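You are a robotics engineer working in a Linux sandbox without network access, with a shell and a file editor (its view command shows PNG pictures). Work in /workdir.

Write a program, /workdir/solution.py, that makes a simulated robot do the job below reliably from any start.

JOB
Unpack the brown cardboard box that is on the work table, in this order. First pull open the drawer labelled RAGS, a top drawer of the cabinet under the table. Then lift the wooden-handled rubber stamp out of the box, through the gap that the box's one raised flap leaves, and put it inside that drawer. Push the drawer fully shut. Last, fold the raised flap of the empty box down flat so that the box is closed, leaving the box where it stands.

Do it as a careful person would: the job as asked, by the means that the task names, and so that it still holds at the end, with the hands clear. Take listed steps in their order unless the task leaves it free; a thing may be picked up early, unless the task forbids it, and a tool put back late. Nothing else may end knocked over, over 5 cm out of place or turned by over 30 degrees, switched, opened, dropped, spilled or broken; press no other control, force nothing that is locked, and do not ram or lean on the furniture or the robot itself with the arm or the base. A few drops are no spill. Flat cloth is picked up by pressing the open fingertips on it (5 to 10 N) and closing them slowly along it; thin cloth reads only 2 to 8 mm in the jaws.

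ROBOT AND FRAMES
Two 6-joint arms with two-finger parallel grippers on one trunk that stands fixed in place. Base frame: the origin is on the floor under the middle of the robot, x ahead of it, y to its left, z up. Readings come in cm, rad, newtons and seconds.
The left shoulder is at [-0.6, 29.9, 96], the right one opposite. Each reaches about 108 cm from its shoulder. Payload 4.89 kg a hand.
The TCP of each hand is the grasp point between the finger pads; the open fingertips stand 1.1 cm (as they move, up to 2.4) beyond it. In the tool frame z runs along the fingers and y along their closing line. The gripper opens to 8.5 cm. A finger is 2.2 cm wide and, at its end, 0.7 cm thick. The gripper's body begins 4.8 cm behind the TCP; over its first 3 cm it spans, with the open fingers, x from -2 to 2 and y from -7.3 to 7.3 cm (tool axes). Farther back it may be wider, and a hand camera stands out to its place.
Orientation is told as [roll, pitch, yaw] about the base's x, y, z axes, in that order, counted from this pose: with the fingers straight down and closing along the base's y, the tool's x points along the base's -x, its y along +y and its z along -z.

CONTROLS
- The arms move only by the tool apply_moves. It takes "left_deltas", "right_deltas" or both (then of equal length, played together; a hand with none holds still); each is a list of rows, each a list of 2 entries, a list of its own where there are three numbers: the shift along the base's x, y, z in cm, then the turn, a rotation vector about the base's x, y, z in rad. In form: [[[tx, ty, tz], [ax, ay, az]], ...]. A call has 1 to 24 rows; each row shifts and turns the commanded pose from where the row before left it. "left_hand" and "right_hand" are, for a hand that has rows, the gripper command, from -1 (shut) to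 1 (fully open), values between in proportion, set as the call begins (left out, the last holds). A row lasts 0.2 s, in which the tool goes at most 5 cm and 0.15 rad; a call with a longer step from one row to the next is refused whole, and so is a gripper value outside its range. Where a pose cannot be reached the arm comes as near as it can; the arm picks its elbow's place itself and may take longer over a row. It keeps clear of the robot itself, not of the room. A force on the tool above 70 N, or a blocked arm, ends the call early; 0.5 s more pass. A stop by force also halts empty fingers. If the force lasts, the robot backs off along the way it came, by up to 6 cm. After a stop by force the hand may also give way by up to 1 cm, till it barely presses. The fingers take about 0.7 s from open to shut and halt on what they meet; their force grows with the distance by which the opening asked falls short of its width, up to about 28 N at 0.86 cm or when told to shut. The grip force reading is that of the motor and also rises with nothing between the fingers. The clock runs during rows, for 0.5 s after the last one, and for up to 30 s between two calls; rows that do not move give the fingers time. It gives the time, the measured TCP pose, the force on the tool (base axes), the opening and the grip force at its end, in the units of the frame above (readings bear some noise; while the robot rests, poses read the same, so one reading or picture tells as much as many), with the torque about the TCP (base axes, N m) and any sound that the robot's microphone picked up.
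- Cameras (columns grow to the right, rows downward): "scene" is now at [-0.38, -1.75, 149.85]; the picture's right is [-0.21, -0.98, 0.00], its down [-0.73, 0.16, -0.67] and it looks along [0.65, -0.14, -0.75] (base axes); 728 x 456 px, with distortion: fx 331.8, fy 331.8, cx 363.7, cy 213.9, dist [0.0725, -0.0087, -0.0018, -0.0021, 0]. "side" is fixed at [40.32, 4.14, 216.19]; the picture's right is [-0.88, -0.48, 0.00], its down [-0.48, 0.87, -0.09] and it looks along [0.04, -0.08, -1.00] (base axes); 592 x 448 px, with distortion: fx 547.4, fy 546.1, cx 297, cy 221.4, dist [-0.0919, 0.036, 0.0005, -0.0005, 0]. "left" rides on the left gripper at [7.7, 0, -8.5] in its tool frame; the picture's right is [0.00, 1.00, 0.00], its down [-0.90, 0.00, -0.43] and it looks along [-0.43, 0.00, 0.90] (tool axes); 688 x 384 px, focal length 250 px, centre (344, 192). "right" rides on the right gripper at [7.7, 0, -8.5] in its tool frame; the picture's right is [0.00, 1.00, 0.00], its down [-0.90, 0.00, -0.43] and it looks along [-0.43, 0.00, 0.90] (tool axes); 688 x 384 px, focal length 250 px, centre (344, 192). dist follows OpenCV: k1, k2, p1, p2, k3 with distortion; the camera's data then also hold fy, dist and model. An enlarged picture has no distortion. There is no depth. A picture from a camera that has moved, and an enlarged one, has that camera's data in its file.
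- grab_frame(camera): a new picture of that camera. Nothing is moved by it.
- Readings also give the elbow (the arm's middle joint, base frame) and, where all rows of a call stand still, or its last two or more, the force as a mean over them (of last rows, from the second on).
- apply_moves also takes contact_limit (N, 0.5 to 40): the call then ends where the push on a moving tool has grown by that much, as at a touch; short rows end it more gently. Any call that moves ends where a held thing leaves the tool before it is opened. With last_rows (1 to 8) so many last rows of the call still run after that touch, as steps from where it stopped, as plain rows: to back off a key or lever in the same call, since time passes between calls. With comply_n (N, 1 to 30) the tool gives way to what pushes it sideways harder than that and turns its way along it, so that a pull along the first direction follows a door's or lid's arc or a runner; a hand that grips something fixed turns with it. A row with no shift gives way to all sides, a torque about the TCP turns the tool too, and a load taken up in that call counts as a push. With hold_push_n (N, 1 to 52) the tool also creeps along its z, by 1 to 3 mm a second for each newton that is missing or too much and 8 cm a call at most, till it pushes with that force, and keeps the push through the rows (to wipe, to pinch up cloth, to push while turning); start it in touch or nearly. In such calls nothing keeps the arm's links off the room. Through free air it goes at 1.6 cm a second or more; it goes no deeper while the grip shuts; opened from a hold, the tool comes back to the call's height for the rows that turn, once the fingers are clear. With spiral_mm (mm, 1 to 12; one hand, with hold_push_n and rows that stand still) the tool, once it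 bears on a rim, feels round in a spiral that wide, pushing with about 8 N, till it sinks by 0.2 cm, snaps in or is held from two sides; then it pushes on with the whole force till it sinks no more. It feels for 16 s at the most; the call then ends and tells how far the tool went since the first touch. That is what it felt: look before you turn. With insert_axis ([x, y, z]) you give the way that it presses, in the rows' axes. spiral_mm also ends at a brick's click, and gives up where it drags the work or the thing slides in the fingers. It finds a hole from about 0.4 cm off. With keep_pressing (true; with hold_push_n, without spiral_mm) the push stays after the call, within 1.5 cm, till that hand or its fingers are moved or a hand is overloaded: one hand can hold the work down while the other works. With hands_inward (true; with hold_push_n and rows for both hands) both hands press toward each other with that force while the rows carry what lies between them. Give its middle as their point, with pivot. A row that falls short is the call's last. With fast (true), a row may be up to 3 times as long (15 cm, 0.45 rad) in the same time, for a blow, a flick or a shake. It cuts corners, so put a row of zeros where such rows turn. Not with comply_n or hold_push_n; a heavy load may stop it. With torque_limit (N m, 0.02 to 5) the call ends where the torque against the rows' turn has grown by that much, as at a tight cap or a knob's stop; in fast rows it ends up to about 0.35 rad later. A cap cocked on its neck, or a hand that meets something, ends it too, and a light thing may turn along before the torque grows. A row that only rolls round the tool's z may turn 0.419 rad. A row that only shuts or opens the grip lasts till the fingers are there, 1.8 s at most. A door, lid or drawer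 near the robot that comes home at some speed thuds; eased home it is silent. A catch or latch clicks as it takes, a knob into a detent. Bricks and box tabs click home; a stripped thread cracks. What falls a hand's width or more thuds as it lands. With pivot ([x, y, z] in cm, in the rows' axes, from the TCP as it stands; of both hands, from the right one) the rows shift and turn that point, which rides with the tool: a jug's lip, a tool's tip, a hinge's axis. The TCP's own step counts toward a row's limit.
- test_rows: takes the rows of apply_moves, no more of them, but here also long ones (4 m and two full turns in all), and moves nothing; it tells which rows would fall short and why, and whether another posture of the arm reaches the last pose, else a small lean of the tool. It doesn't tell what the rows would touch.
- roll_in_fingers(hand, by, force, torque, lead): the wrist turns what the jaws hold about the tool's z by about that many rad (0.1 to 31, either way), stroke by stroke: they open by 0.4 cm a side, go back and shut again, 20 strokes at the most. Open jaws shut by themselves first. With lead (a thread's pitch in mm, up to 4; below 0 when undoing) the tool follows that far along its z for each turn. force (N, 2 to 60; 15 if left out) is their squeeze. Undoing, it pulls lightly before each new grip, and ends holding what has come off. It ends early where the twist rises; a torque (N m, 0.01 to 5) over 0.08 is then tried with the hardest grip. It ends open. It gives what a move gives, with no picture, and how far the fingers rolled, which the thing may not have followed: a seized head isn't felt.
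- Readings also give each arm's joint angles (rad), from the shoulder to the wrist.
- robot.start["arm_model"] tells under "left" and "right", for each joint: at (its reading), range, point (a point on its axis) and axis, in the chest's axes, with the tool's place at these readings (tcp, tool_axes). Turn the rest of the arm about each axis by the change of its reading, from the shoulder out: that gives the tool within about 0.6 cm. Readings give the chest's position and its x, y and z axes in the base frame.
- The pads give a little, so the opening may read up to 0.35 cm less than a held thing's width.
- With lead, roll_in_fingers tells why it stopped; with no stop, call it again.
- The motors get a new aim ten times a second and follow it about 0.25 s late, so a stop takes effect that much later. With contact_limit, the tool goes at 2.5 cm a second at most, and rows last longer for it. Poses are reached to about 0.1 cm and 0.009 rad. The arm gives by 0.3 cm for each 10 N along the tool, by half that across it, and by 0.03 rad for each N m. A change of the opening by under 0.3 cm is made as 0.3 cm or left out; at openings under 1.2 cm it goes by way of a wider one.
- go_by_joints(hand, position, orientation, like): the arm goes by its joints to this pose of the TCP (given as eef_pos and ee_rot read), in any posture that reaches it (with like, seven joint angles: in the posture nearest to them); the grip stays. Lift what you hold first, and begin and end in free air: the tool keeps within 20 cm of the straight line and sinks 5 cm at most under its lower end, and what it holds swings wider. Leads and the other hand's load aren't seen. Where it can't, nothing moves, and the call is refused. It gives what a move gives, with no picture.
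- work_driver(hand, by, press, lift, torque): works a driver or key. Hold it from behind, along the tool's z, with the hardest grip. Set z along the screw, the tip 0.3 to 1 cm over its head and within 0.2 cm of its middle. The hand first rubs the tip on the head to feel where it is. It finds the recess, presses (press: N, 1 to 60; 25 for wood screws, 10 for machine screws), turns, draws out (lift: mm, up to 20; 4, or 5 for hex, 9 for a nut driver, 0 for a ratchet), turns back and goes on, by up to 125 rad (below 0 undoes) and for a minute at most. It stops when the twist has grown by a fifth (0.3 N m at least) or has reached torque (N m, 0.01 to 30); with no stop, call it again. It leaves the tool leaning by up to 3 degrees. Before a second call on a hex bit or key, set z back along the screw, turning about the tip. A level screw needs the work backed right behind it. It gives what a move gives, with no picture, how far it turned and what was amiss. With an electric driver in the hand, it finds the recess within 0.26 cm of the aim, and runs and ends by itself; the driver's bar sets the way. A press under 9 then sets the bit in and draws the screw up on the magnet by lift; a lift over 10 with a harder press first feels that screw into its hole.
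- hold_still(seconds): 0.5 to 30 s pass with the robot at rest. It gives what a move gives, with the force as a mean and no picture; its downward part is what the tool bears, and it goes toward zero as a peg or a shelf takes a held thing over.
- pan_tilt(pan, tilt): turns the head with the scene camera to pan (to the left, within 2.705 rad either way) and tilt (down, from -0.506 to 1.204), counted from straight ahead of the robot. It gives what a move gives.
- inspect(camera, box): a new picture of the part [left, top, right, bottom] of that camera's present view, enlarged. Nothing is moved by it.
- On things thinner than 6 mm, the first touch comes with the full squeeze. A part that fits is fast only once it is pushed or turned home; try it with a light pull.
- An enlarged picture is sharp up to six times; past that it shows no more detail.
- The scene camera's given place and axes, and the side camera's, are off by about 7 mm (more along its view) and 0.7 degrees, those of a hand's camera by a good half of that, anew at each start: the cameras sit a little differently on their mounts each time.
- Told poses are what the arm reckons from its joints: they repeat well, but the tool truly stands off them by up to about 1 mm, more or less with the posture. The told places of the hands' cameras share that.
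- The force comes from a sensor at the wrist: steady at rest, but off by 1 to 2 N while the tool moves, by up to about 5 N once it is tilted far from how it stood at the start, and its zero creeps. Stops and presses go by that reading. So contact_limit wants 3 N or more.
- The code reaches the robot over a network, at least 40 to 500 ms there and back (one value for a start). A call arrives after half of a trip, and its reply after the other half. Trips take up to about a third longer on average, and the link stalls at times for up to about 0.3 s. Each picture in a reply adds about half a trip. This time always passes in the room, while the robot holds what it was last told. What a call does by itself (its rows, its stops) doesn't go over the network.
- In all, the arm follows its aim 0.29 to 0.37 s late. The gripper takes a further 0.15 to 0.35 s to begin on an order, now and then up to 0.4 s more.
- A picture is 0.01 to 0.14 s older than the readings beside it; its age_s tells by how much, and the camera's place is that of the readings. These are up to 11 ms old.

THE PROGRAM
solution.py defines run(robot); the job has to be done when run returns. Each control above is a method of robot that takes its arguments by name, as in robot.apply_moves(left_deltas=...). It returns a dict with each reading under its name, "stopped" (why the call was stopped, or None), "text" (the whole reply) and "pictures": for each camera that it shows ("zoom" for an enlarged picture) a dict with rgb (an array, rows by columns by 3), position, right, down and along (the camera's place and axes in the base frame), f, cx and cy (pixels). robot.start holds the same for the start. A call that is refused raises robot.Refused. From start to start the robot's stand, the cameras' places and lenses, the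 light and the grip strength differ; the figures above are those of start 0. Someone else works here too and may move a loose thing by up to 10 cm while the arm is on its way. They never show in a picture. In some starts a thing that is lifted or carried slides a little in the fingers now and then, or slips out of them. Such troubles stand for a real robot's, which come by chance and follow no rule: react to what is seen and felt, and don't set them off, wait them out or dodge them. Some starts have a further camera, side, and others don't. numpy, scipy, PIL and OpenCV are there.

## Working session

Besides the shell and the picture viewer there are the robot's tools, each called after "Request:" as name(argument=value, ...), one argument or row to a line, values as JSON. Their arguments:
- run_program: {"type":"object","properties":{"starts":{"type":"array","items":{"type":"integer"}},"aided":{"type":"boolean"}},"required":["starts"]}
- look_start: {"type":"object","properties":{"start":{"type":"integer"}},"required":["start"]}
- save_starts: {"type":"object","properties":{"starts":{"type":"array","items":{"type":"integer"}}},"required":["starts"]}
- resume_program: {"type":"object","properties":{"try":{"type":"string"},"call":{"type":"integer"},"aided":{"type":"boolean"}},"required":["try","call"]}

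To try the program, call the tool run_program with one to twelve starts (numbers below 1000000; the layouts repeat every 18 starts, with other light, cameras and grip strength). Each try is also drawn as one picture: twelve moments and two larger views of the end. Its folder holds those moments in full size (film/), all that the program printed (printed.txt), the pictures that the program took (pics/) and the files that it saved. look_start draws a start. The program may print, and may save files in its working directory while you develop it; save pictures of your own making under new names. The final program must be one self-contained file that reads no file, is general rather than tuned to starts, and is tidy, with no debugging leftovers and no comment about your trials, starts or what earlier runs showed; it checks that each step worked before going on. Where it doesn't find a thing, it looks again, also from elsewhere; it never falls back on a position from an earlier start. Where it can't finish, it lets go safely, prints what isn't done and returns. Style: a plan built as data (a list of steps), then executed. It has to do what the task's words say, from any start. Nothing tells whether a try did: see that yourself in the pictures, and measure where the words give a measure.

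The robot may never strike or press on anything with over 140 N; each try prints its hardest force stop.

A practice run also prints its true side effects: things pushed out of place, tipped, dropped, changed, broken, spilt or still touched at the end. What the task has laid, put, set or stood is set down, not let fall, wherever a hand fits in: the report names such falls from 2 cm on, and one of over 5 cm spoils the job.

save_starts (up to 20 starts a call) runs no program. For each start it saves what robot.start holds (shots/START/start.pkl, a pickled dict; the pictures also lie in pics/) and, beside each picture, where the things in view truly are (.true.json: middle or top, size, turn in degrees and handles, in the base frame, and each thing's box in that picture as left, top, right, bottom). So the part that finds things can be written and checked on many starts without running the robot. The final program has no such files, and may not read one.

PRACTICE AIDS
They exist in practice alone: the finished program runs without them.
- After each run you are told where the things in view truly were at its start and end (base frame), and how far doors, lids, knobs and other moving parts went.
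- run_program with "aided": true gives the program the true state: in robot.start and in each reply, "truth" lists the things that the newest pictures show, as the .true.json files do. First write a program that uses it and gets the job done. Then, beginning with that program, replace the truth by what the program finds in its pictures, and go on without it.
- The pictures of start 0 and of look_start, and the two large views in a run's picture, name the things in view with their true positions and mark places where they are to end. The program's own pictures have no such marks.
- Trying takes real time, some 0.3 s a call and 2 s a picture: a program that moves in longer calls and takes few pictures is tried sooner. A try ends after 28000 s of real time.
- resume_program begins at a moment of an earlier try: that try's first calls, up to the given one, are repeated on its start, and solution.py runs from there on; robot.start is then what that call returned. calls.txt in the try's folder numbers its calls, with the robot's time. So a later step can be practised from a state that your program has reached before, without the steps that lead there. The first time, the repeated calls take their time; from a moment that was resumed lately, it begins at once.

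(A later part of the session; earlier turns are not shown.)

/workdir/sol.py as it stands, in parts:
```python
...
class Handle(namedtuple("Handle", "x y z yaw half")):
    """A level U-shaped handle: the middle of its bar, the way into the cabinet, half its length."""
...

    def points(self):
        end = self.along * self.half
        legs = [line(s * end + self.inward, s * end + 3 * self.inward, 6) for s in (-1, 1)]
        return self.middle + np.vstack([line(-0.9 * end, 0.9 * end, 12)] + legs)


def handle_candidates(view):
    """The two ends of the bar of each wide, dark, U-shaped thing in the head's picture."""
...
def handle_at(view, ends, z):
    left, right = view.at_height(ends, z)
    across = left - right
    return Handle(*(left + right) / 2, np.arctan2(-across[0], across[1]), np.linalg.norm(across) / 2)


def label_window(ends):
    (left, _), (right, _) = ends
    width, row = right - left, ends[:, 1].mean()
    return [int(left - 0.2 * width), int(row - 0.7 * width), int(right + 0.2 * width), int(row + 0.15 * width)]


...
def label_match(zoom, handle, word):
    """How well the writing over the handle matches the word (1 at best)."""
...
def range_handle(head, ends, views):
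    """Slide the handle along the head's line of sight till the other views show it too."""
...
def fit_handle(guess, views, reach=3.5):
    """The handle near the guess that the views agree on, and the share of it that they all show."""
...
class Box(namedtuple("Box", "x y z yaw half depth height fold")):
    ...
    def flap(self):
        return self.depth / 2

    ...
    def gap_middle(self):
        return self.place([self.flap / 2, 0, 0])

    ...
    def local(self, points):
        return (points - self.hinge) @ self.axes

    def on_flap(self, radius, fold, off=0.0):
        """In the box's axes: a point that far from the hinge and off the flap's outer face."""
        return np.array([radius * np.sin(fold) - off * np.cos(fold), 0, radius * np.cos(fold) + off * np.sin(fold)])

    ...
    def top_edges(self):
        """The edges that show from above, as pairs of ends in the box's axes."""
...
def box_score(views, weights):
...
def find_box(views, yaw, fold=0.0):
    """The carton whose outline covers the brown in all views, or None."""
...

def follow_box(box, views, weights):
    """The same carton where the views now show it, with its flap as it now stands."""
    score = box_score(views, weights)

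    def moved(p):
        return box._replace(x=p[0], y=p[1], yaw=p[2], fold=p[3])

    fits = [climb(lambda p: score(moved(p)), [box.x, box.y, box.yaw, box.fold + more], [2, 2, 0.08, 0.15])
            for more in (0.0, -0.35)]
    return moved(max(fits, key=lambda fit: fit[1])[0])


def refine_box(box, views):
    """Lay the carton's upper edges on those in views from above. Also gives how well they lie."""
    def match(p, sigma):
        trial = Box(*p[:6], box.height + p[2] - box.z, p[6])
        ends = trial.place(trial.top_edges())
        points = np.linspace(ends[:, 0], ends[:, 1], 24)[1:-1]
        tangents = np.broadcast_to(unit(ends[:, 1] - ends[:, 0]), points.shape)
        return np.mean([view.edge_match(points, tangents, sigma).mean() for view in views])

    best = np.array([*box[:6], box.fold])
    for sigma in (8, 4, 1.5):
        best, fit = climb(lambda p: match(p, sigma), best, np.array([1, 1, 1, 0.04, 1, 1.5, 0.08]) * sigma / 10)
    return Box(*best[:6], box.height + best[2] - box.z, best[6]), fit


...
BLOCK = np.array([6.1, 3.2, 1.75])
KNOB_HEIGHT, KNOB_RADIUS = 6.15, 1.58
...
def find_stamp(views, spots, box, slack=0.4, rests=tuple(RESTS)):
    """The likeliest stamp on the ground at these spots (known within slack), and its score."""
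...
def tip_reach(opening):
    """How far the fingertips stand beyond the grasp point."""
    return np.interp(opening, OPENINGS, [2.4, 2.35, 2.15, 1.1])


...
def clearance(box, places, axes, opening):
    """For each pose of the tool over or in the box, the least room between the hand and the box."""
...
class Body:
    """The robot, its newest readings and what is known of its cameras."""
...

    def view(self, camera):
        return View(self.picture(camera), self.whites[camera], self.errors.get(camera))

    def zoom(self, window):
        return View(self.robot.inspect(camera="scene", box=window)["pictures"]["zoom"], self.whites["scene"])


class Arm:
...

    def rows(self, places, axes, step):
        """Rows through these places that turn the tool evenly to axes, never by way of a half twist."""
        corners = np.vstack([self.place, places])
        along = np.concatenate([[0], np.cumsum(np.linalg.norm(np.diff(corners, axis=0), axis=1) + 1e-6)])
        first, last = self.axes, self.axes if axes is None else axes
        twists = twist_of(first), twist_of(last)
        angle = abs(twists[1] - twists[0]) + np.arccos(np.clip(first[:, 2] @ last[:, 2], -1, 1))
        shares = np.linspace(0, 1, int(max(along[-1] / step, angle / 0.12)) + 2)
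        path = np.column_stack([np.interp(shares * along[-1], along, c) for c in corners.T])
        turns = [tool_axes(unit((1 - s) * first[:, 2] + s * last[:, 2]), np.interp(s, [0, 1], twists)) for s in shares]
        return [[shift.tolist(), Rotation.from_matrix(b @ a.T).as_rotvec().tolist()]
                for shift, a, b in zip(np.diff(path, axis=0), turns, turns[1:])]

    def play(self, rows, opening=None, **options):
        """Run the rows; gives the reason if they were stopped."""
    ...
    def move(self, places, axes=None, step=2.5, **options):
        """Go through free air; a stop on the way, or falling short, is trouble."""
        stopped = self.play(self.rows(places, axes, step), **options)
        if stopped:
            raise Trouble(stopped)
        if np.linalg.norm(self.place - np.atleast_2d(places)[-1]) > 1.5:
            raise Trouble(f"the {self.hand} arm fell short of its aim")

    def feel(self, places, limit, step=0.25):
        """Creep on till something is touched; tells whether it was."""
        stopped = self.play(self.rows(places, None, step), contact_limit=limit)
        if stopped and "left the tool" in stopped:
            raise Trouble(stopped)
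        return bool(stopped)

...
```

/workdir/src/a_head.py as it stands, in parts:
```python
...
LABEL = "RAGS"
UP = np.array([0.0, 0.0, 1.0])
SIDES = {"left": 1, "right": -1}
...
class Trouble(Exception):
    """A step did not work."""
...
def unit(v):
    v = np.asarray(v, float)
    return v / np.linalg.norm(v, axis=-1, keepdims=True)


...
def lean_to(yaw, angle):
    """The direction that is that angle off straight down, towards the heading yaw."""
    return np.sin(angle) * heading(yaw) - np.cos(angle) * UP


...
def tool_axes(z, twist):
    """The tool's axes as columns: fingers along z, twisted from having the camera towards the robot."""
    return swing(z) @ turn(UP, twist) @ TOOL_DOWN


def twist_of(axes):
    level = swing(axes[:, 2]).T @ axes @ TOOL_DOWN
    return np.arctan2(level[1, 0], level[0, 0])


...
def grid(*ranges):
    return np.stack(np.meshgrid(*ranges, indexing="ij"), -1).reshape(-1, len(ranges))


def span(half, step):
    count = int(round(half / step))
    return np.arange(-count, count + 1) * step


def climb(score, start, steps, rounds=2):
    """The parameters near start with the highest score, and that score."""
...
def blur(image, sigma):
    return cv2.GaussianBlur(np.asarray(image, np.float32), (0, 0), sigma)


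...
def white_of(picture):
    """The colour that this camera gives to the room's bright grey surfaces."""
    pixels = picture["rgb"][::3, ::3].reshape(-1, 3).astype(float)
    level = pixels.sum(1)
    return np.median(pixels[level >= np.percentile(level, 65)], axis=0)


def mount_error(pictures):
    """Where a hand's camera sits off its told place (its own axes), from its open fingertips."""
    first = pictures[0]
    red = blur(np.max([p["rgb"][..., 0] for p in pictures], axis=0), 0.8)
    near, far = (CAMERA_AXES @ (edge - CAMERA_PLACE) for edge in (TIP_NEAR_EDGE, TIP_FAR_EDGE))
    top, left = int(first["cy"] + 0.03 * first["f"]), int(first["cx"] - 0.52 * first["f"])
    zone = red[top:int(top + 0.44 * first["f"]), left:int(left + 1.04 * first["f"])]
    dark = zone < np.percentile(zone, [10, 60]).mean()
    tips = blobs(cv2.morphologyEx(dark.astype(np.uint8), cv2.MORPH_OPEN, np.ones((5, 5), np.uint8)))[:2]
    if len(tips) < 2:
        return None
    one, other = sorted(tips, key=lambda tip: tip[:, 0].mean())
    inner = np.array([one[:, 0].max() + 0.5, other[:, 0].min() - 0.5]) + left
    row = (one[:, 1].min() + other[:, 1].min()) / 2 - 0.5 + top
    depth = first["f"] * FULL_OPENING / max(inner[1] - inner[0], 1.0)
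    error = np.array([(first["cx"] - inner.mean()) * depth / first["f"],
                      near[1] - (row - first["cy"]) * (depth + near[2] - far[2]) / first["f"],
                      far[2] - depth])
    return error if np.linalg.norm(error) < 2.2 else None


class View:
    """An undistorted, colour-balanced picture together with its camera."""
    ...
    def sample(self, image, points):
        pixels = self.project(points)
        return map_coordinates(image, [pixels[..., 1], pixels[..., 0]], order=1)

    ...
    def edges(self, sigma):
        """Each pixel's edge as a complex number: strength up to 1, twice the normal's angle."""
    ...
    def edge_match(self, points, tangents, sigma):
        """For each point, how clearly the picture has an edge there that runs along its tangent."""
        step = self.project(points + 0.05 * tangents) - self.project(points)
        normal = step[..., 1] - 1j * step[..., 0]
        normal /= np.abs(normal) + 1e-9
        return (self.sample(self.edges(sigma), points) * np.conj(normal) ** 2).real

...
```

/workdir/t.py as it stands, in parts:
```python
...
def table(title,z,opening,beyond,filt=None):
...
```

View /tmp/a.png

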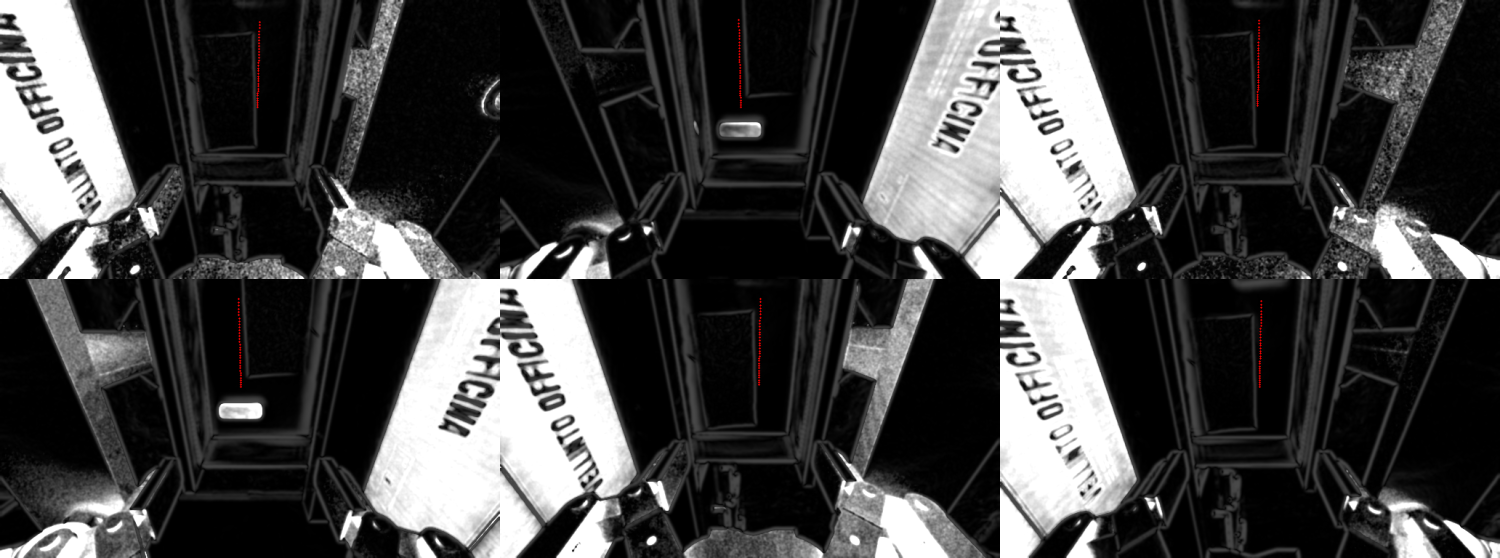

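```bash
cd /workdir && python3 - <<'E'
import re
p='src/b_drawer.py';s=open(p).read()
s=s.replace('''    def points(self):
        end =''','''    def pulled(self, distance):
        return Handle(*(self.middle - distance * self.inward), self.yaw, self.half)

    def points(self):
        end =''')
s=s.rstrip('\n')+'''


def freest(view, spots):
    """Of these spots on a drawer's floor, the one with the least about it, the middle ones first."""
    rgb = blur(view.rgb, 1.0)
    colour = np.ptp(rgb, axis=2) / (rgb.mean(2) + 0.1)
    clutter = np.clip((colour - 0.25) / 0.15, 0, 1) + 0.3 * np.abs(view.edges(1.5))
    patch = grid(span(7, 0.5), span(7, 0.5), [0.0])
    weights = np.exp(-(patch ** 2).sum(1) / 18)
    cost = view.sample(clutter, spots[:, None] + patch) @ weights / weights.sum()
    return spots[np.argmin(cost + 0.0003 * ((spots - spots.mean(0)) ** 2).sum(1))]


'''
open(p,'w').write(s)

p='src/c_box.py';s=open(p).read()
i=s.index('def refine_box')
s=s[:i]+'''def top_match(box, views, sigma):
    """How well the carton's upper edges lie on those in views from above."""
    ends = box.place(box.top_edges())
    points = np.linspace(ends[:, 0], ends[:, 1], 24)[1:-1]
    tangents = np.broadcast_to(unit(ends[:, 1] - ends[:, 0]), points.shape)
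    return np.mean([view.edge_match(points, tangents, sigma).mean() for view in views])


def refine_box(box, views, free):
    """Adjust the free measures till the carton's upper edges match the views. Also gives that match."""
    steps = np.array([{"yaw": 0.04, "fold": 0.08}.get(name, 1.0) for name in free])

    def trial(values):
        return box._replace(**dict(zip(free, values)))

    def match(sigma):
        return lambda values: top_match(trial(values), views, sigma)

    fits = []
    for aside in (0.0, -2.5, 2.5):
        best = [getattr(box._replace(y=box.y + aside), name) for name in free]
        for sigma in (8, 4):
            best, fit = climb(match(sigma), best, steps * sigma / 10, rounds=1)
        fits.append((best, fit))
    best, fit = climb(match(1.5), max(fits, key=lambda fit: fit[1])[0], steps * 0.2)
    return trial(best), fit


'''
open(p,'w').write(s)

p='src/e_grasp.py';s=open(p).read()
s=s.rstrip('\n')+'''


Grip = namedtuple("Grip", "place axes opening width")

PICK_TWIST = np.radians(127)
STAND_OFF = 4.0


def tool_turns(side):
    """The ways to hold the hand in the gap, and how awkward each is."""
    leans = [(0.0, 0.0), *product(np.radians(np.arange(0, 360, 30)), np.radians([8, 16, 24, 32]))]
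    twists = PICK_TWIST + np.radians(np.arange(-56, 43, 7))
    turns = [tool_axes(lean_to(*lean), -side * twist) for lean, twist in product(leans, twists)]
    costs = [1.5 * lean[1] + 0.6 * abs(twist - PICK_TWIST) for lean, twist in product(leans, twists)]
    return np.array(turns), np.array(costs)


def holds(stamp, turns):
    """The ways to hold the stamp: the tool's place for each turn, the turns that suit, opening, width."""
    fingers, closing = turns[:, :, 2], turns[:, :, 1]
    along = np.abs(closing @ stamp.axes[:, 2])
    width = 2 * KNOB_RADIUS
    if stamp.rest == "upright":
        return [(stamp.knob - 0.2 * fingers, along < 0.4, opening, width) for opening in (4.7, 4.2)]
    ways = [(stamp.knob - 1.5 * fingers, along < 0.6, 4.2, width)]
    if stamp.rest == "on its side":
        ways += [(stamp.place([aside, BLOCK[1] / 2 - depth, BLOCK[2] / 2]) - tip_reach(3.0) * fingers,
                  along > 0.95, 3.0, BLOCK[2]) for aside, depth in ((0, 0.8), (-2.2, 1.2), (2.2, 1.2))]
    else:
        ways += [(stamp.place([-1.4, 0, BLOCK[2] / 2]) - tip_reach(3.0) * fingers, along > 0.93, 3.0, BLOCK[2]),
                 (stamp.place([-1.4, 0, BLOCK[2] / 2]) - tip_reach(4.2) * fingers,
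                  np.abs(closing @ stamp.axes[:, 1]) > 0.95, 4.2, BLOCK[1])]
    return ways


def best_grip(stamp, box, side):
    """The grip that leaves the hand the most room in the box (if one is given), and that room."""
    turns, costs = tool_turns(side)
    options = []
    for rank, (places, suits, opening, width) in enumerate(holds(stamp, turns)):
        room = np.ones(len(turns)) if box is None else np.min(
            [clearance(box, places - back * turns[:, :, 2], turns, opening) for back in (0, 2, STAND_OFF)], axis=0)
        merit = np.where(suits, 3 * np.minimum(room, 0.5) - costs - 0.3 * rank, -np.inf)
        best = merit.argmax()
        options.append((merit[best], Grip(places[best], turns[best], opening, width), room[best]))
    return max(options, key=lambda option: option[0])[1:]


'''
open(p,'w').write(s)
E
cat > src/g_steps.py <<'E'
# ---------------------------------------------------------------- getting about

CRUISE_LEAN = np.radians(20)
HANDLE_LEAN = np.radians(42)
HANDLE_OPENING = 4.2
PULL = 22.0

# Where to look from, try by try: the head's pan and tilt, and the place of the left hand.
OUTLOOKS = [(0.0, 0.8, [30, 29, 130]), (0.0, 0.95, [36, 33, 126]),
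            (-0.5, 0.85, [30, 29, 130]), (0.5, 0.85, [30, 29, 130])]


class Job:
    """What has been found and done so far."""

    def __init__(self, robot):
        self.body = Body(robot)
        self.arms = [Arm(self.body, hand) for hand in SIDES]
        self.arm = None          # the arm that does the work
        self.handle = None       # the handle of the shut drawer
        self.home = None         # the tool's place when it holds that handle
        self.drawn = 0.0         # how far the drawer is out
        self.spot = None         # where the stamp is to stand
        self.box = None
        self.box_measured = False
        self.stamp = None
        self.grip = None         # how the stamp is held, while it is


def upright(job, twist, lean=0.0):
    """The tool's axes with the fingers down or leaning ahead, and the camera twisted to the inner side."""
    return tool_axes(lean_to(job.handle.yaw, lean), job.handle.yaw - job.arm.side * twist)


def cruise_height(job):
    """The height at which the hand, and the stamp in it, pass over the raised flap."""
    return job.box.z + job.box.flap + 9.5


def level_with(point, z):
    return np.array([point[0], point[1], z])


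def fly(job, goal, twist):
    """Rise to the cruise height, and go along it till over the goal."""
    arm, height = job.arm, cruise_height(job)
    if arm.place[2] < height - 3:
        arm.move(level_with(arm.place - job.handle.inward, height),
                 tool_axes(lean_to(job.handle.yaw, CRUISE_LEAN), twist_of(arm.axes)))
    arm.move(level_with(goal, height), upright(job, twist, CRUISE_LEAN))


def in_front(job, point):
    """Whether the point is on the robot's side of the table's edge."""
    return (point - job.handle.middle) @ job.handle.inward < 1.0


def go_before_table(job, goal, axes, **options):
    """Go to a place in front of the table, over the raised flap and the open drawer."""
    arm = job.arm
    if not in_front(job, arm.place):
        fly(job, job.handle.pulled(6).middle, abs(twist_of(arm.axes) - job.handle.yaw))
    clear = job.handle.z + 22
    arm.move([level_with(arm.place, max(arm.place[2], clear)), level_with(goal, max(goal[2], clear))], axes, **options)
    if goal[2] < clear:
        arm.move(goal)


def stand_back(job, pan, place):
    """Take both hands up beside the head's view, open and looking at the table."""
    arguments = {}
    for arm in job.arms:
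        yaw = pan - 0.5 * arm.side
        rows = arm.rows(np.multiply(place, [1, arm.side, 1]), tool_axes(lean_to(yaw, 0.55), yaw), count=20)
        arguments.update({arm.hand + "_deltas": rows, arm.hand + "_hand": 1.0})
    stopped = job.body.call("apply_moves", **arguments)
    if stopped:
        raise Trouble(stopped)


# ---------------------------------------------------------------- the steps

def survey(job, attempt):
    body = job.body
    pan, tilt, place = OUTLOOKS[attempt]
    stand_back(job, pan, place)
    body.call("pan_tilt", pan=pan, tilt=tilt)
    pictures = {camera: body.picture(camera) for camera in ("scene", *SIDES)}
    body.learn_cameras(pictures)
    head, *hands = (View(picture, body.whites[camera], body.errors.get(camera)) for camera, picture in pictures.items())

    for ends in sorted(handle_candidates(head), key=lambda ends: ends[:, 1].mean()):
        guess = handle_at(head, ends, head.place[2] - 70)
        if label_match(body.zoom(label_window(ends, head)), guess, LABEL) > 0.5:
            break
    else:
        raise Trouble(f"no drawer labelled {LABEL} is in sight")
    job.handle = range_handle(head, ends, hands)
    job.box = find_box([head, *hands], job.handle.yaw)
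    if job.box is None:
        raise Trouble("no cardboard box is in sight")
    job.arm = max(job.arms, key=lambda arm: arm.side * job.box.gap_middle[1])


def sight_handle(job, guess, stations):
    """Measure the handle in close views, taken at these leans and distances."""
    views = []
    for lean, back in stations:
        place, axes = guess.middle - back * lean_to(guess.yaw, lean), upright(job, np.pi / 2, min(lean, HANDLE_LEAN))
        if views:
            job.arm.move(place, axes)
        else:
            go_before_table(job, place, axes, opening=HANDLE_OPENING)
        views.append(job.arm.view())
    handle, share = fit_handle(guess, views)
    if share < 0.7:
        raise Trouble("the handle does not show where it should be")
    return handle


def take_handle(job, place):
    arm, axes = job.arm, upright(job, np.pi / 2, HANDLE_LEAN)
    if np.linalg.norm(arm.place - place) > 20:
        go_before_table(job, place - 5 * axes[:, 2], axes, opening=HANDLE_OPENING)
    else:
        arm.move(place - 5 * axes[:, 2], axes)
    arm.feel(place, 8, step=0.5)
    arm.grip(0, comply_n=3)
    if not 0.5 < arm.opening < 3:
        let_go_of_handle(job)
        raise Trouble("the fingers missed the handle")


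def let_go_of_handle(job):
    job.arm.grip(HANDLE_OPENING)
    job.arm.move(job.arm.place - 4 * job.arm.axes[:, 2])


def grasp_point(handle):
    return handle.middle - 0.5 * lean_to(handle.yaw, HANDLE_LEAN) + 0.25 * (handle.inward + UP)


def find_drawer_again(job):
    """Measure from above how far the drawer is out."""
    handle = sight_handle(job, job.handle.pulled(job.drawn), [(0.05, 24), (0.45, 22)])
    job.drawn = (job.handle.middle - handle.middle) @ job.handle.inward


def open_drawer(job, attempt):
    arm = job.arm
    if job.drawn > 5:
        find_drawer_again(job)
    else:
        job.handle = sight_handle(job, job.handle, [(0.55 - 0.1 * attempt, 24), (1.1, 17 + 2 * attempt)])
    take_handle(job, grasp_point(job.handle.pulled(job.drawn)))
    if job.home is None:
        job.home = arm.place
    arm.play(arm.rows(job.home - PULL * job.handle.inward, None, 1.5), comply_n=6)
    held = arm.opening > 0.5
    job.drawn = np.linalg.norm(arm.place - job.home)
    if held and job.drawn > PULL - 4:
        way = job.home - arm.place
        job.handle = job.handle._replace(yaw=np.arctan2(way[1], way[0]))
    let_go_of_handle(job)
    if not held or job.drawn < PULL - 4:
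        raise Trouble(f"the drawer came out by {job.drawn:.0f} cm at most")


def choose_spot(job, attempt):
    """Pick a free place on the drawer's floor, as near its front as the hand fits."""
    handle = job.handle
    middle = handle.pulled(job.drawn - 14).middle - 6 * UP
    go_before_table(job, middle + 36 * UP + 5 * job.arm.side * handle.along, upright(job, np.pi / 2))
    job.spot = freest(job.arm.view(), middle + np.outer(span(0.6 * handle.half, 0.5), handle.along))


def look_at_box(job, attempt):
    """Measure the box in two views from above, and again from nearer if it has been moved."""
    arm = job.arm
    for _ in range(3):
        before, views = job.box, []
        for ahead, aside in ((-5 + 2 * attempt, 6), (0, -4)):
            fly(job, before.place([before.flap / 2 + ahead, arm.side * aside, 0]), np.pi / 2)
            views.append(arm.view())
        free = ["x", "y", "yaw", "fold"] + ([] if job.box_measured else ["z", "half", "depth"])
        job.box, fit = max((refine_box(guess, views, free) for guess in (before, follow_box(before, views))),
                           key=lambda fit: fit[1])
        print("box", np.round(job.box, 2), round(fit, 2))
        if np.linalg.norm(job.box.gap_middle - before.gap_middle) < 4:
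            break
    if fit < 0.2:
        job.box = before
        raise Trouble("the box does not show clearly")
    job.box_measured = True
    return views


def look_for_stamp(job, attempt):
    arm = job.arm
    views = look_at_box(job, attempt)[-1:]
    for height in (10.3, 3.3):
        arm.move(job.box.gap_middle + height * UP, upright(job, PICK_TWIST), opening=4.7)
        views.append(arm.view())
        if len(views) == 2:
            job.box = refine_box(job.box, views, ["x", "y", "z", "yaw", "fold", "half", "depth"])[0]
    box = job.box
    spots = box.place(grid(np.arange(1.5, box.flap + 8, 0.35), span(box.gap_half + 8, 0.35), [0.6 - box.height]))
    job.stamp, fit = find_stamp(views, spots, box, slack=2.0)
    print("box", np.round(job.box, 2), "stamp", np.round(job.stamp[:4], 2), job.stamp.rest, round(fit, 2))
    if fit < 0.3:
        raise Trouble("the stamp does not show in the box")
    job.box = box._replace(height=box.z - job.stamp.ground + 0.4)


def lift_stamp(job, attempt):
    arm, box = job.arm, job.box
    grip, room = best_grip(job.stamp, box, arm.side)
    print("grip", np.round(grip.place, 2), np.round(grip.axes[:, 2], 2), round(twist_of(grip.axes), 2), grip[2:], room)
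    if room < -0.2:
        raise Trouble("the hand has no room to take the stamp")
    stand_off = grip.place - STAND_OFF * grip.axes[:, 2]
    mouth = tool_axes(-UP, twist_of(grip.axes))
    arm.move(box.gap_middle + 3.3 * UP, mouth, opening=grip.opening)
    arm.move(stand_off, grip.axes, step=0.8)
    arm.feel(grip.place, 3.5, step=0.4)
    if np.linalg.norm(arm.place - grip.place) < 1.0:
        arm.grip(0)
    held = abs(arm.opening - grip.width) < 0.6
    if not held:
        arm.grip(grip.opening)
    job.grip = grip if held else None
    arm.feel(stand_off, 8, step=0.5)
    arm.feel(box.gap_middle + 2 * UP, 8, step=0.5, axes=mouth)
    arm.feel(box.gap_middle + 8.5 * UP, 8, step=0.5)
    if not held or arm.opening < 1.0:
        raise Trouble("the stamp is not in the fingers")


def set_stamp_down(job, attempt):
    arm = job.arm
    go_before_table(job, job.spot + 10.5 * UP, upright(job, PICK_TWIST))
    touched = np.inf
    while touched - arm.place[2] > 0.3:
        touched = arm.place[2]
        if not arm.feel(job.spot - UP, 3.5):
            raise Trouble("the drawer's floor was not felt")
    held = arm.opening > 1.0
    hang = job.grip.place[2] - job.stamp.ground
    job.spot = arm.place - hang * UP
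    arm.grip(arm.opening + 2.2)
    job.grip = None
    arm.move(arm.place + 14 * UP)
    if not held:
        raise Trouble("the stamp left the fingers on the way")


def see_stamp_in_drawer(job, attempt):
    arm, views = job.arm, []
    for aside, height in ((-4, 21), (5, 24)):
        arm.move(job.spot + height * UP + (aside - 3 * attempt) * arm.side * job.handle.along, upright(job, np.pi / 2))
        views.append(arm.view())
    spots = job.spot + grid(span(8, 0.35), span(10, 0.35), [0.0])
    stamp, fit = find_stamp(views, spots, None, slack=1.2)
    print("placed", np.round(stamp[:4], 2), stamp.rest, round(fit, 2))
    if fit < 0.3:
        raise Trouble("the stamp does not show in the drawer")


def shut_drawer(job, attempt):
    arm, inward = job.arm, job.handle.inward
    if attempt:
        find_drawer_again(job)
    take_handle(job, job.home - job.drawn * inward)
    arm.play(arm.rows(job.home - 1.5 * inward, None, 1.5), comply_n=6)
    stopped = arm.feel(job.home + 1.5 * inward, 10)
    held = arm.opening > 0.5
    job.drawn = (job.home - arm.place) @ inward
    let_go_of_handle(job)
    if not (stopped and held and job.drawn < 0.4):
        raise Trouble(f"the drawer is still out by {job.drawn:.1f} cm")


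def fold_flap(job, attempt):
    """Push the flap over along its arc with the shut fingertips, and press it flat."""
    arm = job.arm
    look_at_box(job, attempt)
    box = job.box

    def tip_at(fold, off):
        lean = np.interp(fold, [-1.0, -0.1, 0.2, 0.5, 0.9, 1.2, 1.5], np.radians([85, 50, 50, 45, 35, 20, 10]))
        axes = tool_axes(lean_to(box.yaw, lean), box.yaw)
        return box.place(box.on_flap(0.75 * box.flap, fold, off)) - tip_reach(0) * axes[:, 2], axes

    start = tip_at(box.fold, 7)
    fly(job, start[0], np.pi / 2)
    arm.move(*start, opening=0)
    for fold in np.linspace(box.fold, 1.48, int((1.48 - box.fold) / 0.35) + 2):
        arm.move(*tip_at(fold, 1), step=1)
    touched = arm.feel(tip_at(np.pi / 2, -1)[0], 4, step=0.2)
    left_up = box.local(arm.place + tip_reach(0) * arm.axes[:, 2])[2]
    arm.move(arm.place + 10 * UP)
    print("flap left up", touched, left_up)
    if not touched or left_up > 1.2:
        raise Trouble("the flap did not go down flat")


def see_box_closed(job, attempt):
    job.box = job.box._replace(fold=np.pi / 2)
    views = look_at_box(job, attempt)
    folds = np.arange(-0.8, 1.6, 0.05)
    matches = [top_match(job.box._replace(fold=fold), views, 1.5) for fold in folds]
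    job.box = job.box._replace(fold=folds[np.argmax(matches)])
    print("closed", np.round(matches, 2), job.box.fold)
    if job.box.fold < 1.35:
        raise Trouble("the flap has come up again")


def withdraw(job, attempt):
    stand_back(job, 0.0, OUTLOOKS[0][2])


E
cat > src/h_plan.py <<'E'
# ---------------------------------------------------------------- the plan

# A step that fails is tried so many times in all, going back to the step again_from first.
Step = namedtuple("Step", "goal action tries again_from", defaults=[None])

PLAN = [
    Step("find the drawer and the box", survey, len(OUTLOOKS)),
    Step("pull the drawer open", open_drawer, 3),
    Step("find room in the drawer", choose_spot, 2),
    Step("find the stamp", look_for_stamp, 3),
    Step("lift the stamp out of the box", lift_stamp, 6, look_for_stamp),
    Step("set the stamp down in the drawer", set_stamp_down, 4, look_for_stamp),
    Step("see that the stamp is in the drawer", see_stamp_in_drawer, 2),
    Step("push the drawer shut", shut_drawer, 3),
    Step("fold the flap down", fold_flap, 3),
    Step("see that the box is closed", see_box_closed, 3, fold_flap),
    Step("take the hands clear", withdraw, 2),
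]


def run(robot):
    job = Job(robot)
    actions = [step.action for step in PLAN]
    failures = dict.fromkeys(actions, 0)
    index = 0
    while index < len(PLAN):
        step = PLAN[index]
        try:
            step.action(job, failures[step.action])
            index += 1
        except (Trouble, robot.Refused) as trouble:
            print(f"Trouble trying to {step.goal}: {trouble}")
            failures[step.action] += 1
            if failures[step.action] == step.tries:
                print("Not done:", "; ".join(step.goal for step in PLAN[index:]))
                return
            index = actions.index(step.again_from or step.action)
    print("The job is done.")
E
python3 - <<'E'
p='/workdir/src/f_robot.py';s=open(p).read()
s=s.replace('''    def view(self, camera):
        return View(self.picture''','''    def learn_cameras(self, pictures):
        """Take each camera's colour cast, and each hand camera's true place, from these pictures."""
        for camera, picture in pictures.items():
            self.whites[camera] = white_of(picture)
            if camera in SIDES:
                self.errors[camera] = mount_error([self.robot.start["pictures"].get(camera, picture), picture])

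    def view(self, camera):
        return View(self.picture''')
s=s.replace("def rows(self, places, axes, step):","def rows(self, places, axes, step=2.5, count=None):")
s=s.replace("np.linspace(0, 1, int(max(along[-1] / step, angle / 0.12)) + 2)","np.linspace(0, 1, (count or int(max(along[-1] / step, angle / 0.12)) + 1) + 1)")
s=s.replace('''def feel(self, places, limit, step=0.25):''','''def feel(self, places, limit, step=0.25, axes=None):''').replace("self.rows(places, None, step), contact_limit","self.rows(places, axes, step), contact_limit")
open(p,'w').write(s)
p='/workdir/src/b_drawer.py';s=open(p).read()
s=s.replace('''def label_window(ends):
    (left, _), (right, _) = ends
    width, row = right - left, ends[:, 1].mean()
    return [int(left - 0.2 * width), int(row - 0.7 * width), int(right + 0.2 * width), int(row + 0.15 * width)]
''','''def label_window(ends, view):
    """The part of the view that holds the handle and the drawer's front above it."""
    corners = ends.mean(0) + np.ptp(ends[:, 0]) * np.array([[-0.8, -0.7], [0.8, 0.3]])
    return np.clip(corners, 0, view.limits).astype(int).ravel().tolist()
''')
open(p,'w').write(s)
p='/workdir/src/c_box.py';s=open(p).read()
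s=s.replace('''def follow_box(box, views, weights):''','''def follow_box(box, views):''').replace('''    score = box_score(views, weights)

    def moved''','''    score = box_score(views, [1.0] * len(views))

    def moved''')
open(p,'w').write(s)
p='/workdir/src/a_head.py';s=open(p).read()
s=s.replace('''    """Where a hand's camera sits off its told place (its own axes), from its open fingertips."""''','''    """Where a hand's camera sits off its told place (its own axes), as far as its open fingertips tell."""''')
s=s.replace('''    if len(tips) < 2:
        return None''','''    if len(tips) < 2:
        return np.zeros(3)''').replace("return error if np.linalg.norm(error) < 2.2 else None","return error if np.linalg.norm(error) < 2.2 else np.zeros(3)")
open(p,'w').write(s)
E
cat build.sh; tail -c 200 src/f_robot.py | cat -A | tail -5
cat > dbg.py <<'E'


_run = run
def run(robot):
    import sys, pickle, time
    out = sys.stdout
    log = open('log.txt', 'w', buffering=1)
    class Tee:
        def write(s, t):
            log.write(t)
            if t.startswith(('Trouble', 'Not done', 'The job')): out.write(t[:230] + '\n')
        def flush(s): pass
    pics = []
    class Proxy:
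        start = robot.start
        Refused = robot.Refused
        def __getattr__(s, name):
            def call(**kw):
                r = getattr(robot, name)(**kw)
                if r.get('pictures'):
                    who = [f.function for f in __import__('inspect').stack() if f.function in [st.action.__name__ for st in PLAN]]
                    for c, p in r['pictures'].items(): pics.append((who[-1] if who else '', c, p))
                    log.write(f'   pic {len(pics)-1} {name} {kw}\n')
                elif name == 'test_rows':
                    log.write(f'   test {r["text"]}\n')
                else:
                    hs = [h for h in SIDES if h + '_deltas' in kw] or ['right']
                    h = hs[-1]
                    log.write(f"  t={r['clock']} {name[:5]} {h[0]} n={len(kw.get(h+'_deltas', []))} { {k: round(v,2) for k, v in kw.items() if 'deltas' not in k} } at {r[h+'_eef_pos']} {r[h+'_ee_rot']} F {r[h+'_wrist_force']} op {r[h+'_opening']} {(r['stopped'] or '')[:90]}\n")
                return r
            return call
    sys.stdout = Tee()
    try:
        _run(Proxy())
    finally:
        sys.stdout = out
        pickle.dump(pics, open('pics.pkl', 'wb'))
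E
printf '\n\n' >> src/f_robot.py; sh build.sh; cat sol.py dbg.py > solution.py; python3 -c "import solution"; python3 -m pyflakes sol.py; grep -n -B3 '^# ------' sol.py | head -60
```

```text
cat src/[a-z]_*.py > sol.py
$
    def grip(self, opening, **options):$
        self.play([[[0.0] * 3, [0.0] * 3]] * 7, opening, **options)$
$
$
28-    """A step did not work."""
29-
30-
31:# ---------------------------------------------------------------- geometry
--
90-    return best, -found.fun
91-
92-
93:# ---------------------------------------------------------------- pictures
--
220-    return np.linalg.solve(sum(across), sum(a @ view.place for a, view in zip(across, views)))
221-
222-
223:# ---------------------------------------------------------------- the drawer
--
341-    return spots[np.argmin(cost + 0.0003 * ((spots - spots.mean(0)) ** 2).sum(1))]
342-
343-
344:# ---------------------------------------------------------------- the box
--
478-    return trial(best), fit
479-
480-
481:# ---------------------------------------------------------------- the stamp
--
587-    return max(fits, key=lambda fit: fit[1])
588-
589-
590:# ---------------------------------------------------------------- where the hand fits
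--
674-    return max(options, key=lambda option: option[0])[1:]
675-
676-
677:# ---------------------------------------------------------------- the robot
--
769-
770-
771-
772:# ---------------------------------------------------------------- getting about
--
849-        raise Trouble(stopped)
850-
851-
852:# ---------------------------------------------------------------- the steps
--
1090-    stand_back(job, 0.0, OUTLOOKS[0][2])
1091-
1092-
1093:# ---------------------------------------------------------------- the plan
python3.13: No module named pyflakes
```

Request:
run_program(
  starts=[0,3],
)

```text
start 0: the program ran to its end; ended at 177 s after 76 calls; force stops 0; side effects: none; picture: runs/013_start0/film.png
truly, at the start (base frame, cm): rag drawer middle [69.4, -4.5, 80.0], slid to 0.0 (shut 0.0, open 40.0); rubber stamp middle [69.0, -6.0, 98.5], turned 0.0 degrees; cardboard box front flap middle [61.1, -6.0, 112.2], turned to 6.0 degrees (shut -90.0, open 60.0); cardboard box right flap middle [75.0, -17.6, 105.2], turned to -90.0 degrees (shut -90.0, open 60.0); cardboard box left flap middle [75.0, 5.6, 105.2], turned to -90.0 degrees (shut -90.0, open 60.0)
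truly, at the end (base frame, cm): rag drawer middle [69.4, -4.5, 80.0], slid to 0.0 (shut 0.0, open 40.0); rubber stamp middle [65.6, -4.5, 79.6], turned 7.0 degrees; cardboard box front flap middle [68.4, -6.0, 105.7], turned to -90.0 degrees (shut -90.0, open 60.0)
truly, parts that move: rag drawer slides from 0 (shut) to 400 (open) mm: 0 at the start, 0 to 218.3 on the way, 0 at the end; cardboard box front flap turns from -90 (shut) to 60 (open) degrees: 6 at the start, -90 to 6 on the way, -90 at the end; cardboard box right flap turns from -90 (shut) to 60 (open) degrees: -90 at the start, -90 to -90 on the way, -90 at the end; cardboard box left flap turns from -90 (shut) to 60 (open) degrees: -90 at the start, -90 to -90 on the way, -90 at the end; cardboard box back flap turns from -90 (shut) to 60 (open) degrees: -90 at the start, -90 to -90 on the way, -90 at the end; card drawer slides from 0 (shut) to 400 (open) mm: 0 at the start, 0 to 0 on the way, 0 at the end
The job is done.

start 3: the program ran to its end; ended at 187 s after 77 calls; force stops 0; side effects: none; picture: runs/013_start3/film.png
truly, at the start (base frame, cm): rag drawer middle [74.4, 5.5, 80.0], slid to 0.0 (shut 0.0, open 40.0); rubber stamp middle [74.0, 4.0, 98.5], turned 0.0 degrees; cardboard box front flap middle [66.1, 4.0, 112.2], turned to 6.0 degrees (shut -90.0, open 60.0)
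truly, at the end (base frame, cm): rag drawer middle [74.4, 5.5, 80.0], slid to 0.0 (shut 0.0, open 40.0); rubber stamp middle [70.2, 3.2, 79.6], turned -1.0 degrees; cardboard box front flap middle [73.4, 4.0, 105.7], turned to -90.0 degrees (shut -90.0, open 60.0)
truly, parts that move: rag drawer slides from 0 (shut) to 400 (open) mm: 0 at the start, 0 to 219.4 on the way, 0 at the end; cardboard box front flap turns from -90 (shut) to 60 (open) degrees: 6 at the start, -90 to 6 on the way, -90 at the end; cardboard box left flap turns from -90 (shut) to 60 (open) degrees: -90 at the start, -90 to -90 on the way, -90 at the end; cardboard box right flap turns from -90 (shut) to 60 (open) degrees: -90 at the start, -90 to -90 on the way, -90 at the end; cardboard box back flap turns from -90 (shut) to 60 (open) degrees: -90 at the start, -90 to -90 on the way, -90 at the end; card drawer slides from 0 (shut) to 400 (open) mm: 0 at the start, 0 to 0 on the way, 0 at the end
The job is done.
```

```bash
cd /workdir && cp sol.py good_013.py; cat runs/013_start0/log.txt | cut -c1-210 | sed 's/ apply / /; s/_hand//; s/contact_limit/cl/'; grep -v "^  " runs/013_start3/log.txt
```

```text
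  t=5.0 r n=20 {'left': 1.0, 'right_hand': 1.0} at [30.05, -29.11, 130.01] [0.0, -0.548, 0.503] F [1.7, 0.1, 0.0] op 8.52 
  t=6.4 pan_t r n=0 {'pan': 0.0, 'tilt': 0.8} at [30.06, -29.12, 130.0] [0.0, -0.546, 0.501] F [1.8, 0.0, 0.3] op 8.52 
   pic 0 grab_frame {'camera': 'scene'}
   pic 1 grab_frame {'camera': 'left'}
   pic 2 grab_frame {'camera': 'right'}
   pic 3 inspect {'camera': 'scene', 'box': [327, 205, 438, 274]}
  t=12.5 r n=15 {'right': -0.01} at [38.45, -5.11, 103.22] [-0.553, -0.001, 1.588] F [1.7, -0.9, 0.7] op 4.23 
  t=13.7 r n=1 {} at [38.44, -5.2, 101.66] [-0.553, -0.003, 1.588] F [1.3, -0.6, 0.0] op 4.23 
   pic 4 grab_frame {'camera': 'right'}
  t=16.1 r n=6 {} at [35.84, -5.11, 88.98] [-0.73, 0.0, 1.587] F [2.0, -0.8, 0.7] op 4.23 
   pic 5 grab_frame {'camera': 'right'}
  t=18.7 r n=6 {} at [48.14, -4.6, 85.47] [-0.735, 0.002, 1.578] F [1.7, -1.0, 0.4] op 4.23 
  t=21.6 r n=10 {'cl': 8} at [51.44, -4.52, 81.89] [-0.737, 0.002, 1.577] F [1.8, -1.0, 0.1] op 4.23 
  t=24.6 r n=7 {'comply_n': 3, 'right': -1.0} at [51.17, -4.54, 81.62] [-0.73, -0.002, 1.573] F [-0.9, -1.1, 0.6] op 1.36 
  t=28.5 r n=15 {'comply_n': 6} at [29.35, -4.55, 81.63] [-0.733, -0.002, 1.567] F [5.2, 0.2, -2.7] op 1.36 
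  t=31.6 r n=7 {'right': -0.01} at [29.33, -4.55, 81.63] [-0.733, -0.003, 1.567] F [2.6, -1.0, 0.0] op 4.2 
  t=33.0 r n=2 {} at [26.55, -4.53, 84.85] [-0.735, -0.005, 1.569] F [2.1, -1.3, -0.6] op 4.2 
  t=37.1 r n=16 {} at [43.76, -9.59, 111.24] [-0.002, 0.0, 1.573] F [0.1, 0.0, -0.3] op 4.2 
   pic 6 grab_frame {'camera': 'right'}
  t=39.9 r n=7 {} at [42.72, -9.58, 127.66] [-0.347, -0.002, 1.573] F [1.3, -0.3, -0.3] op 4.2 
  t=42.6 r n=9 {} at [63.83, -12.23, 127.5] [-0.346, -0.002, 1.573] F [0.9, -0.5, -0.1] op 4.2 
   pic 7 grab_frame {'camera': 'right'}
  t=44.9 r n=5 {} at [68.67, -2.22, 127.66] [-0.351, 0.004, 1.565] F [1.1, -0.6, 0.2] op 4.2 
   pic 8 grab_frame {'camera': 'right'}
box [ 61.88  -6.1  105.64  -0.    18.22  26.61  10.36  -0.12] 0.52
  t=49.8 r n=9 {'right': 0.1} at [68.56, -6.15, 115.9] [-0.002, -0.003, 2.218] F [0.7, 0.2, 0.3] op 4.73 
   pic 9 grab_frame {'camera': 'right'}
  t=52.6 r n=3 {'right': 0.1} at [68.59, -6.15, 109.21] [-0.002, -0.003, 2.216] F [0.6, -0.2, -0.1] op 4.73 
   pic 10 grab_frame {'camera': 'right'}
box [ 61.95  -6.11 105.83  -0.    18.07  26.38  10.36  -0.12] stamp [ 69.03  -5.9  100.52   3.09] upright 0.44
grip [ 69.03  -5.9  100.72] [ 0.  0. -1.] 2.09 (4.7, 3.16) 0.049758154527392406
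  t=61.9 r n=2 {'right': 0.1} at [68.5, -6.08, 109.07] [0.003, 0.003, 2.094] F [0.2, -0.5, -0.1] op 4.73 
  t=64.0 r n=6 {} at [69.07, -5.92, 104.72] [0.003, 0.003, 2.094] F [-0.1, 0.0, 0.4] op 4.73 
  t=67.2 r n=11 {'cl': 3.5} at [69.07, -5.93, 100.72] [0.003, 0.003, 2.094] F [0.2, 0.2, 0.0] op 4.73 
  t=70.1 r n=7 {'right': -1.0} at [69.07, -5.93, 100.73] [0.003, 0.003, 2.094] F [0.0, -0.1, 0.5] op 3.08 
  t=72.6 r n=8 {'cl': 8} at [68.99, -5.95, 104.75] [0.002, 0.003, 2.094] F [0.0, -0.7, -1.0] op 3.08 
  t=75.0 r n=7 {'cl': 8} at [68.58, -6.07, 107.87] [-0.002, -0.003, 2.094] F [0.0, -0.3, -1.4] op 3.08 
  t=78.5 r n=13 {'cl': 8} at [68.55, -6.07, 114.3] [0.0, -0.003, 2.094] F [0.2, -0.5, -0.7] op 3.08 
  t=80.6 r n=6 {} at [67.49, -6.11, 128.53] [-0.308, 0.174, 2.07] F [1.0, -0.3, -0.6] op 3.08 
  t=83.3 r n=9 {} at [45.5, -4.59, 128.53] [-0.306, 0.173, 2.07] F [1.1, -0.2, -0.3] op 3.08 
  t=86.4 r n=11 {} at [43.83, -4.55, 103.21] [-0.002, -0.003, 2.215] F [0.4, -0.3, 0.8] op 3.08 
  t=88.8 r n=7 {} at [43.69, -4.55, 85.7] [-0.002, -0.002, 2.215] F [0.2, -0.2, -0.3] op 3.08 
  t=93.0 r n=24 {'cl': 3.5} at [43.71, -4.55, 81.94] [-0.002, -0.002, 2.215] F [0.3, -0.4, 0.0] op 3.08 stopped in row 17 (right hand): the force on the tool changed by as much as was asked; th
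  t=94.4 r n=24 {'cl': 3.5} at [43.77, -4.54, 81.81] [-0.002, -0.002, 2.215] F [0.6, -0.1, 0.2] op 3.08 stopped in row 3 (right hand): the force on the tool changed by as much as was asked; the
  t=97.3 r n=7 {'right': 0.24} at [43.77, -4.54, 81.81] [-0.002, -0.002, 2.215] F [0.0, -0.2, 0.0] op 5.32 
  t=99.5 r n=6 {} at [43.68, -4.59, 95.82] [-0.004, -0.002, 2.215] F [-0.2, -0.5, -0.5] op 5.32 
  t=101.6 r n=6 {} at [43.76, -0.51, 96.47] [0.004, 0.0, 1.571] F [0.2, -0.4, -0.7] op 5.32 
   pic 11 grab_frame {'camera': 'right'}
  t=103.7 r n=4 {} at [43.78, -9.63, 99.48] [0.002, -0.003, 1.571] F [0.3, 0.0, -0.3] op 5.32 
   pic 12 grab_frame {'camera': 'right'}
placed [43.81 -4.38 81.18  3.3 ] upright 0.48
  t=109.6 r n=9 {'right': -0.01} at [25.92, -4.55, 103.25] [-0.738, -0.003, 1.569] F [2.6, -1.5, -0.5] op 4.23 
  t=112.1 r n=8 {} at [26.04, -4.5, 85.32] [-0.736, 0.0, 1.569] F [2.2, -1.2, 0.2] op 4.23 
  t=115.0 r n=10 {'cl': 8} at [29.4, -4.62, 81.6] [-0.735, 0.0, 1.569] F [1.3, -1.3, 0.2] op 4.23 
  t=118.0 r n=7 {'comply_n': 3, 'right': -1.0} at [29.4, -4.62, 81.58] [-0.735, -0.002, 1.567] F [1.3, -0.7, 0.3] op 1.36 
  t=121.7 r n=14 {'comply_n': 6} at [49.61, -4.63, 81.58] [-0.732, -0.003, 1.574] F [-1.2, -4.8, 0.1] op 1.36 
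  t=124.3 r n=13 {'cl': 10} at [51.21, -4.61, 81.58] [-0.732, -0.005, 1.574] F [-1.5, -3.7, 0.0] op 1.36 stopped in row 9 (right hand): the force on the tool changed by as much as was asked; th
  t=128.1 r n=7 {'right': -0.01} at [51.21, -4.62, 81.58] [-0.731, -0.007, 1.574] F [1.6, -1.0, 0.3] op 4.2 
  t=129.4 r n=2 {} at [48.57, -4.42, 84.59] [-0.735, 0.0, 1.576] F [2.2, -1.1, -0.2] op 4.2 
  t=134.0 r n=18 {} at [47.4, -4.43, 128.47] [-0.349, -0.002, 1.578] F [0.7, -1.2, -0.5] op 4.2 
  t=136.6 r n=8 {} at [63.64, -12.1, 128.57] [-0.345, -0.003, 1.569] F [0.6, 0.2, -0.2] op 4.2 
   pic 13 grab_frame {'camera': 'right'}
  t=138.8 r n=5 {} at [68.49, -2.13, 128.54] [-0.353, 0.002, 1.569] F [0.6, -1.1, -0.1] op 4.2 
   pic 14 grab_frame {'camera': 'right'}
box [ 6.1910e+01 -6.1200e+00  1.0583e+02 -1.0000e-02  1.8070e+01  2.6380e+01
  1.1860e+01 -9.0000e-02] 0.5
  t=142.2 r n=7 {} at [52.19, -6.08, 128.47] [-0.351, -0.002, 1.578] F [1.5, 0.0, -0.2] op 4.2 
  t=146.8 r n=18 {'right': -1.0} at [52.21, -6.09, 116.65] [0.0, -0.866, -0.007] F [2.7, -1.7, -0.6] op 0.0 
  t=148.9 r n=6 {} at [58.12, -6.06, 117.15] [-0.002, -0.874, -0.005] F [2.1, -1.5, -0.4] op 0.0 
  t=150.8 r n=4 {} at [61.35, -6.11, 117.25] [0.009, -0.868, -0.014] F [1.9, -1.4, -0.7] op 0.0 
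  t=152.5 r n=4 {} at [64.42, -6.19, 116.54] [-0.007, -0.768, 0.002] F [1.4, -1.8, 0.1] op 0.0 
  t=154.3 r n=4 {} at [67.25, -6.11, 115.05] [0.006, -0.633, -0.009] F [1.6, -1.0, 0.1] op 0.0 
  t=156.0 r n=4 {} at [69.69, -6.13, 112.86] [-0.002, -0.381, -0.006] F [1.4, 0.0, 0.4] op 0.0 
  t=157.7 r n=4 {} at [71.23, -6.19, 110.13] [-0.002, -0.183, -0.005] F [0.4, -0.1, 0.1] op 0.0 
  t=160.8 r n=15 {'cl': 4} at [71.3, -6.21, 108.42] [-0.002, -0.183, -0.005] F [0.9, -0.1, 0.9] op 0.0 stopped in row 12 (right hand): the force on the tool changed by as much as was asked; the
  t=162.7 r n=5 {} at [71.24, -6.23, 118.42] [-0.002, -0.183, -0.005] F [0.5, -0.5, -0.3] op 0.0 
flap left up True 0.2305821969067381
  t=164.6 r n=5 {} at [70.31, -6.2, 128.53] [0.002, -0.349, -0.007] F [0.5, 0.0, -0.6] op 0.0 
  t=168.4 r n=14 {} at [63.45, -12.07, 128.52] [-0.349, -0.002, 1.574] F [1.0, 0.2, -0.3] op 0.0 
   pic 15 grab_frame {'camera': 'right'}
  t=170.9 r n=5 {} at [68.55, -2.17, 128.48] [-0.347, 0.002, 1.572] F [0.9, -1.0, -0.1] op 0.0 
   pic 16 grab_frame {'camera': 'right'}
box [ 61.92  -6.19 105.83   0.    18.07  26.38  11.86   1.57] 0.4
closed [0.26 0.26 0.26 0.26 0.26 0.26 0.25 0.25 0.25 0.26 0.28 0.25 0.25 0.25
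 0.26 0.26 0.25 0.25 0.26 0.25 0.25 0.25 0.25 0.26 0.26 0.27 0.27 0.27
 0.27 0.28 0.27 0.26 0.26 0.26 0.28 0.29 0.28 0.28 0.28 0.28 0.28 0.28
 0.29 0.29 0.31 0.33 0.36 0.39 0.39] 1.5500000000000023
  t=177.1 r n=20 {'left': 1.0, 'right_hand': 1.0} at [29.96, -28.89, 130.11] [-0.004, -0.553, 0.497] F [1.8, -1.1, 0.0] op 8.52 
The job is done.
box [ 66.87   4.27 105.22  -0.    18.33  26.78  10.83  -0.12] 0.5
box [ 66.92   4.27 105.67  -0.    18.12  26.51  10.83  -0.12] stamp [ 74.05   4.11 100.69   6.12] upright 0.39
grip [ 74.05   4.11 100.89] [ 0.  0. -1.] -2.22 (4.7, 3.16) 0.06947376004937669
placed [ 4.828e+01  3.260e+00  8.114e+01 -2.000e-02] upright 0.51
box [ 66.81   4.39 105.67  -0.    18.12  26.51  11.53  -0.11] 0.5
flap left up True 0.2724742361079819
box [ 6.6750e+01  4.3700e+00  1.0567e+02 -1.0000e-02  1.8120e+01  2.6510e+01
closed [0.23 0.24 0.23 0.23 0.23 0.22 0.22 0.22 0.22 0.24 0.23 0.23 0.23 0.23
 0.22 0.25 0.21 0.22 0.22 0.22 0.21 0.21 0.22 0.23 0.24 0.24 0.23 0.23
 0.23 0.24 0.24 0.22 0.22 0.23 0.24 0.24 0.24 0.24 0.24 0.24 0.24 0.25
 0.25 0.25 0.26 0.28 0.31 0.34 0.33] 1.5500000000000023
The job is done.
```

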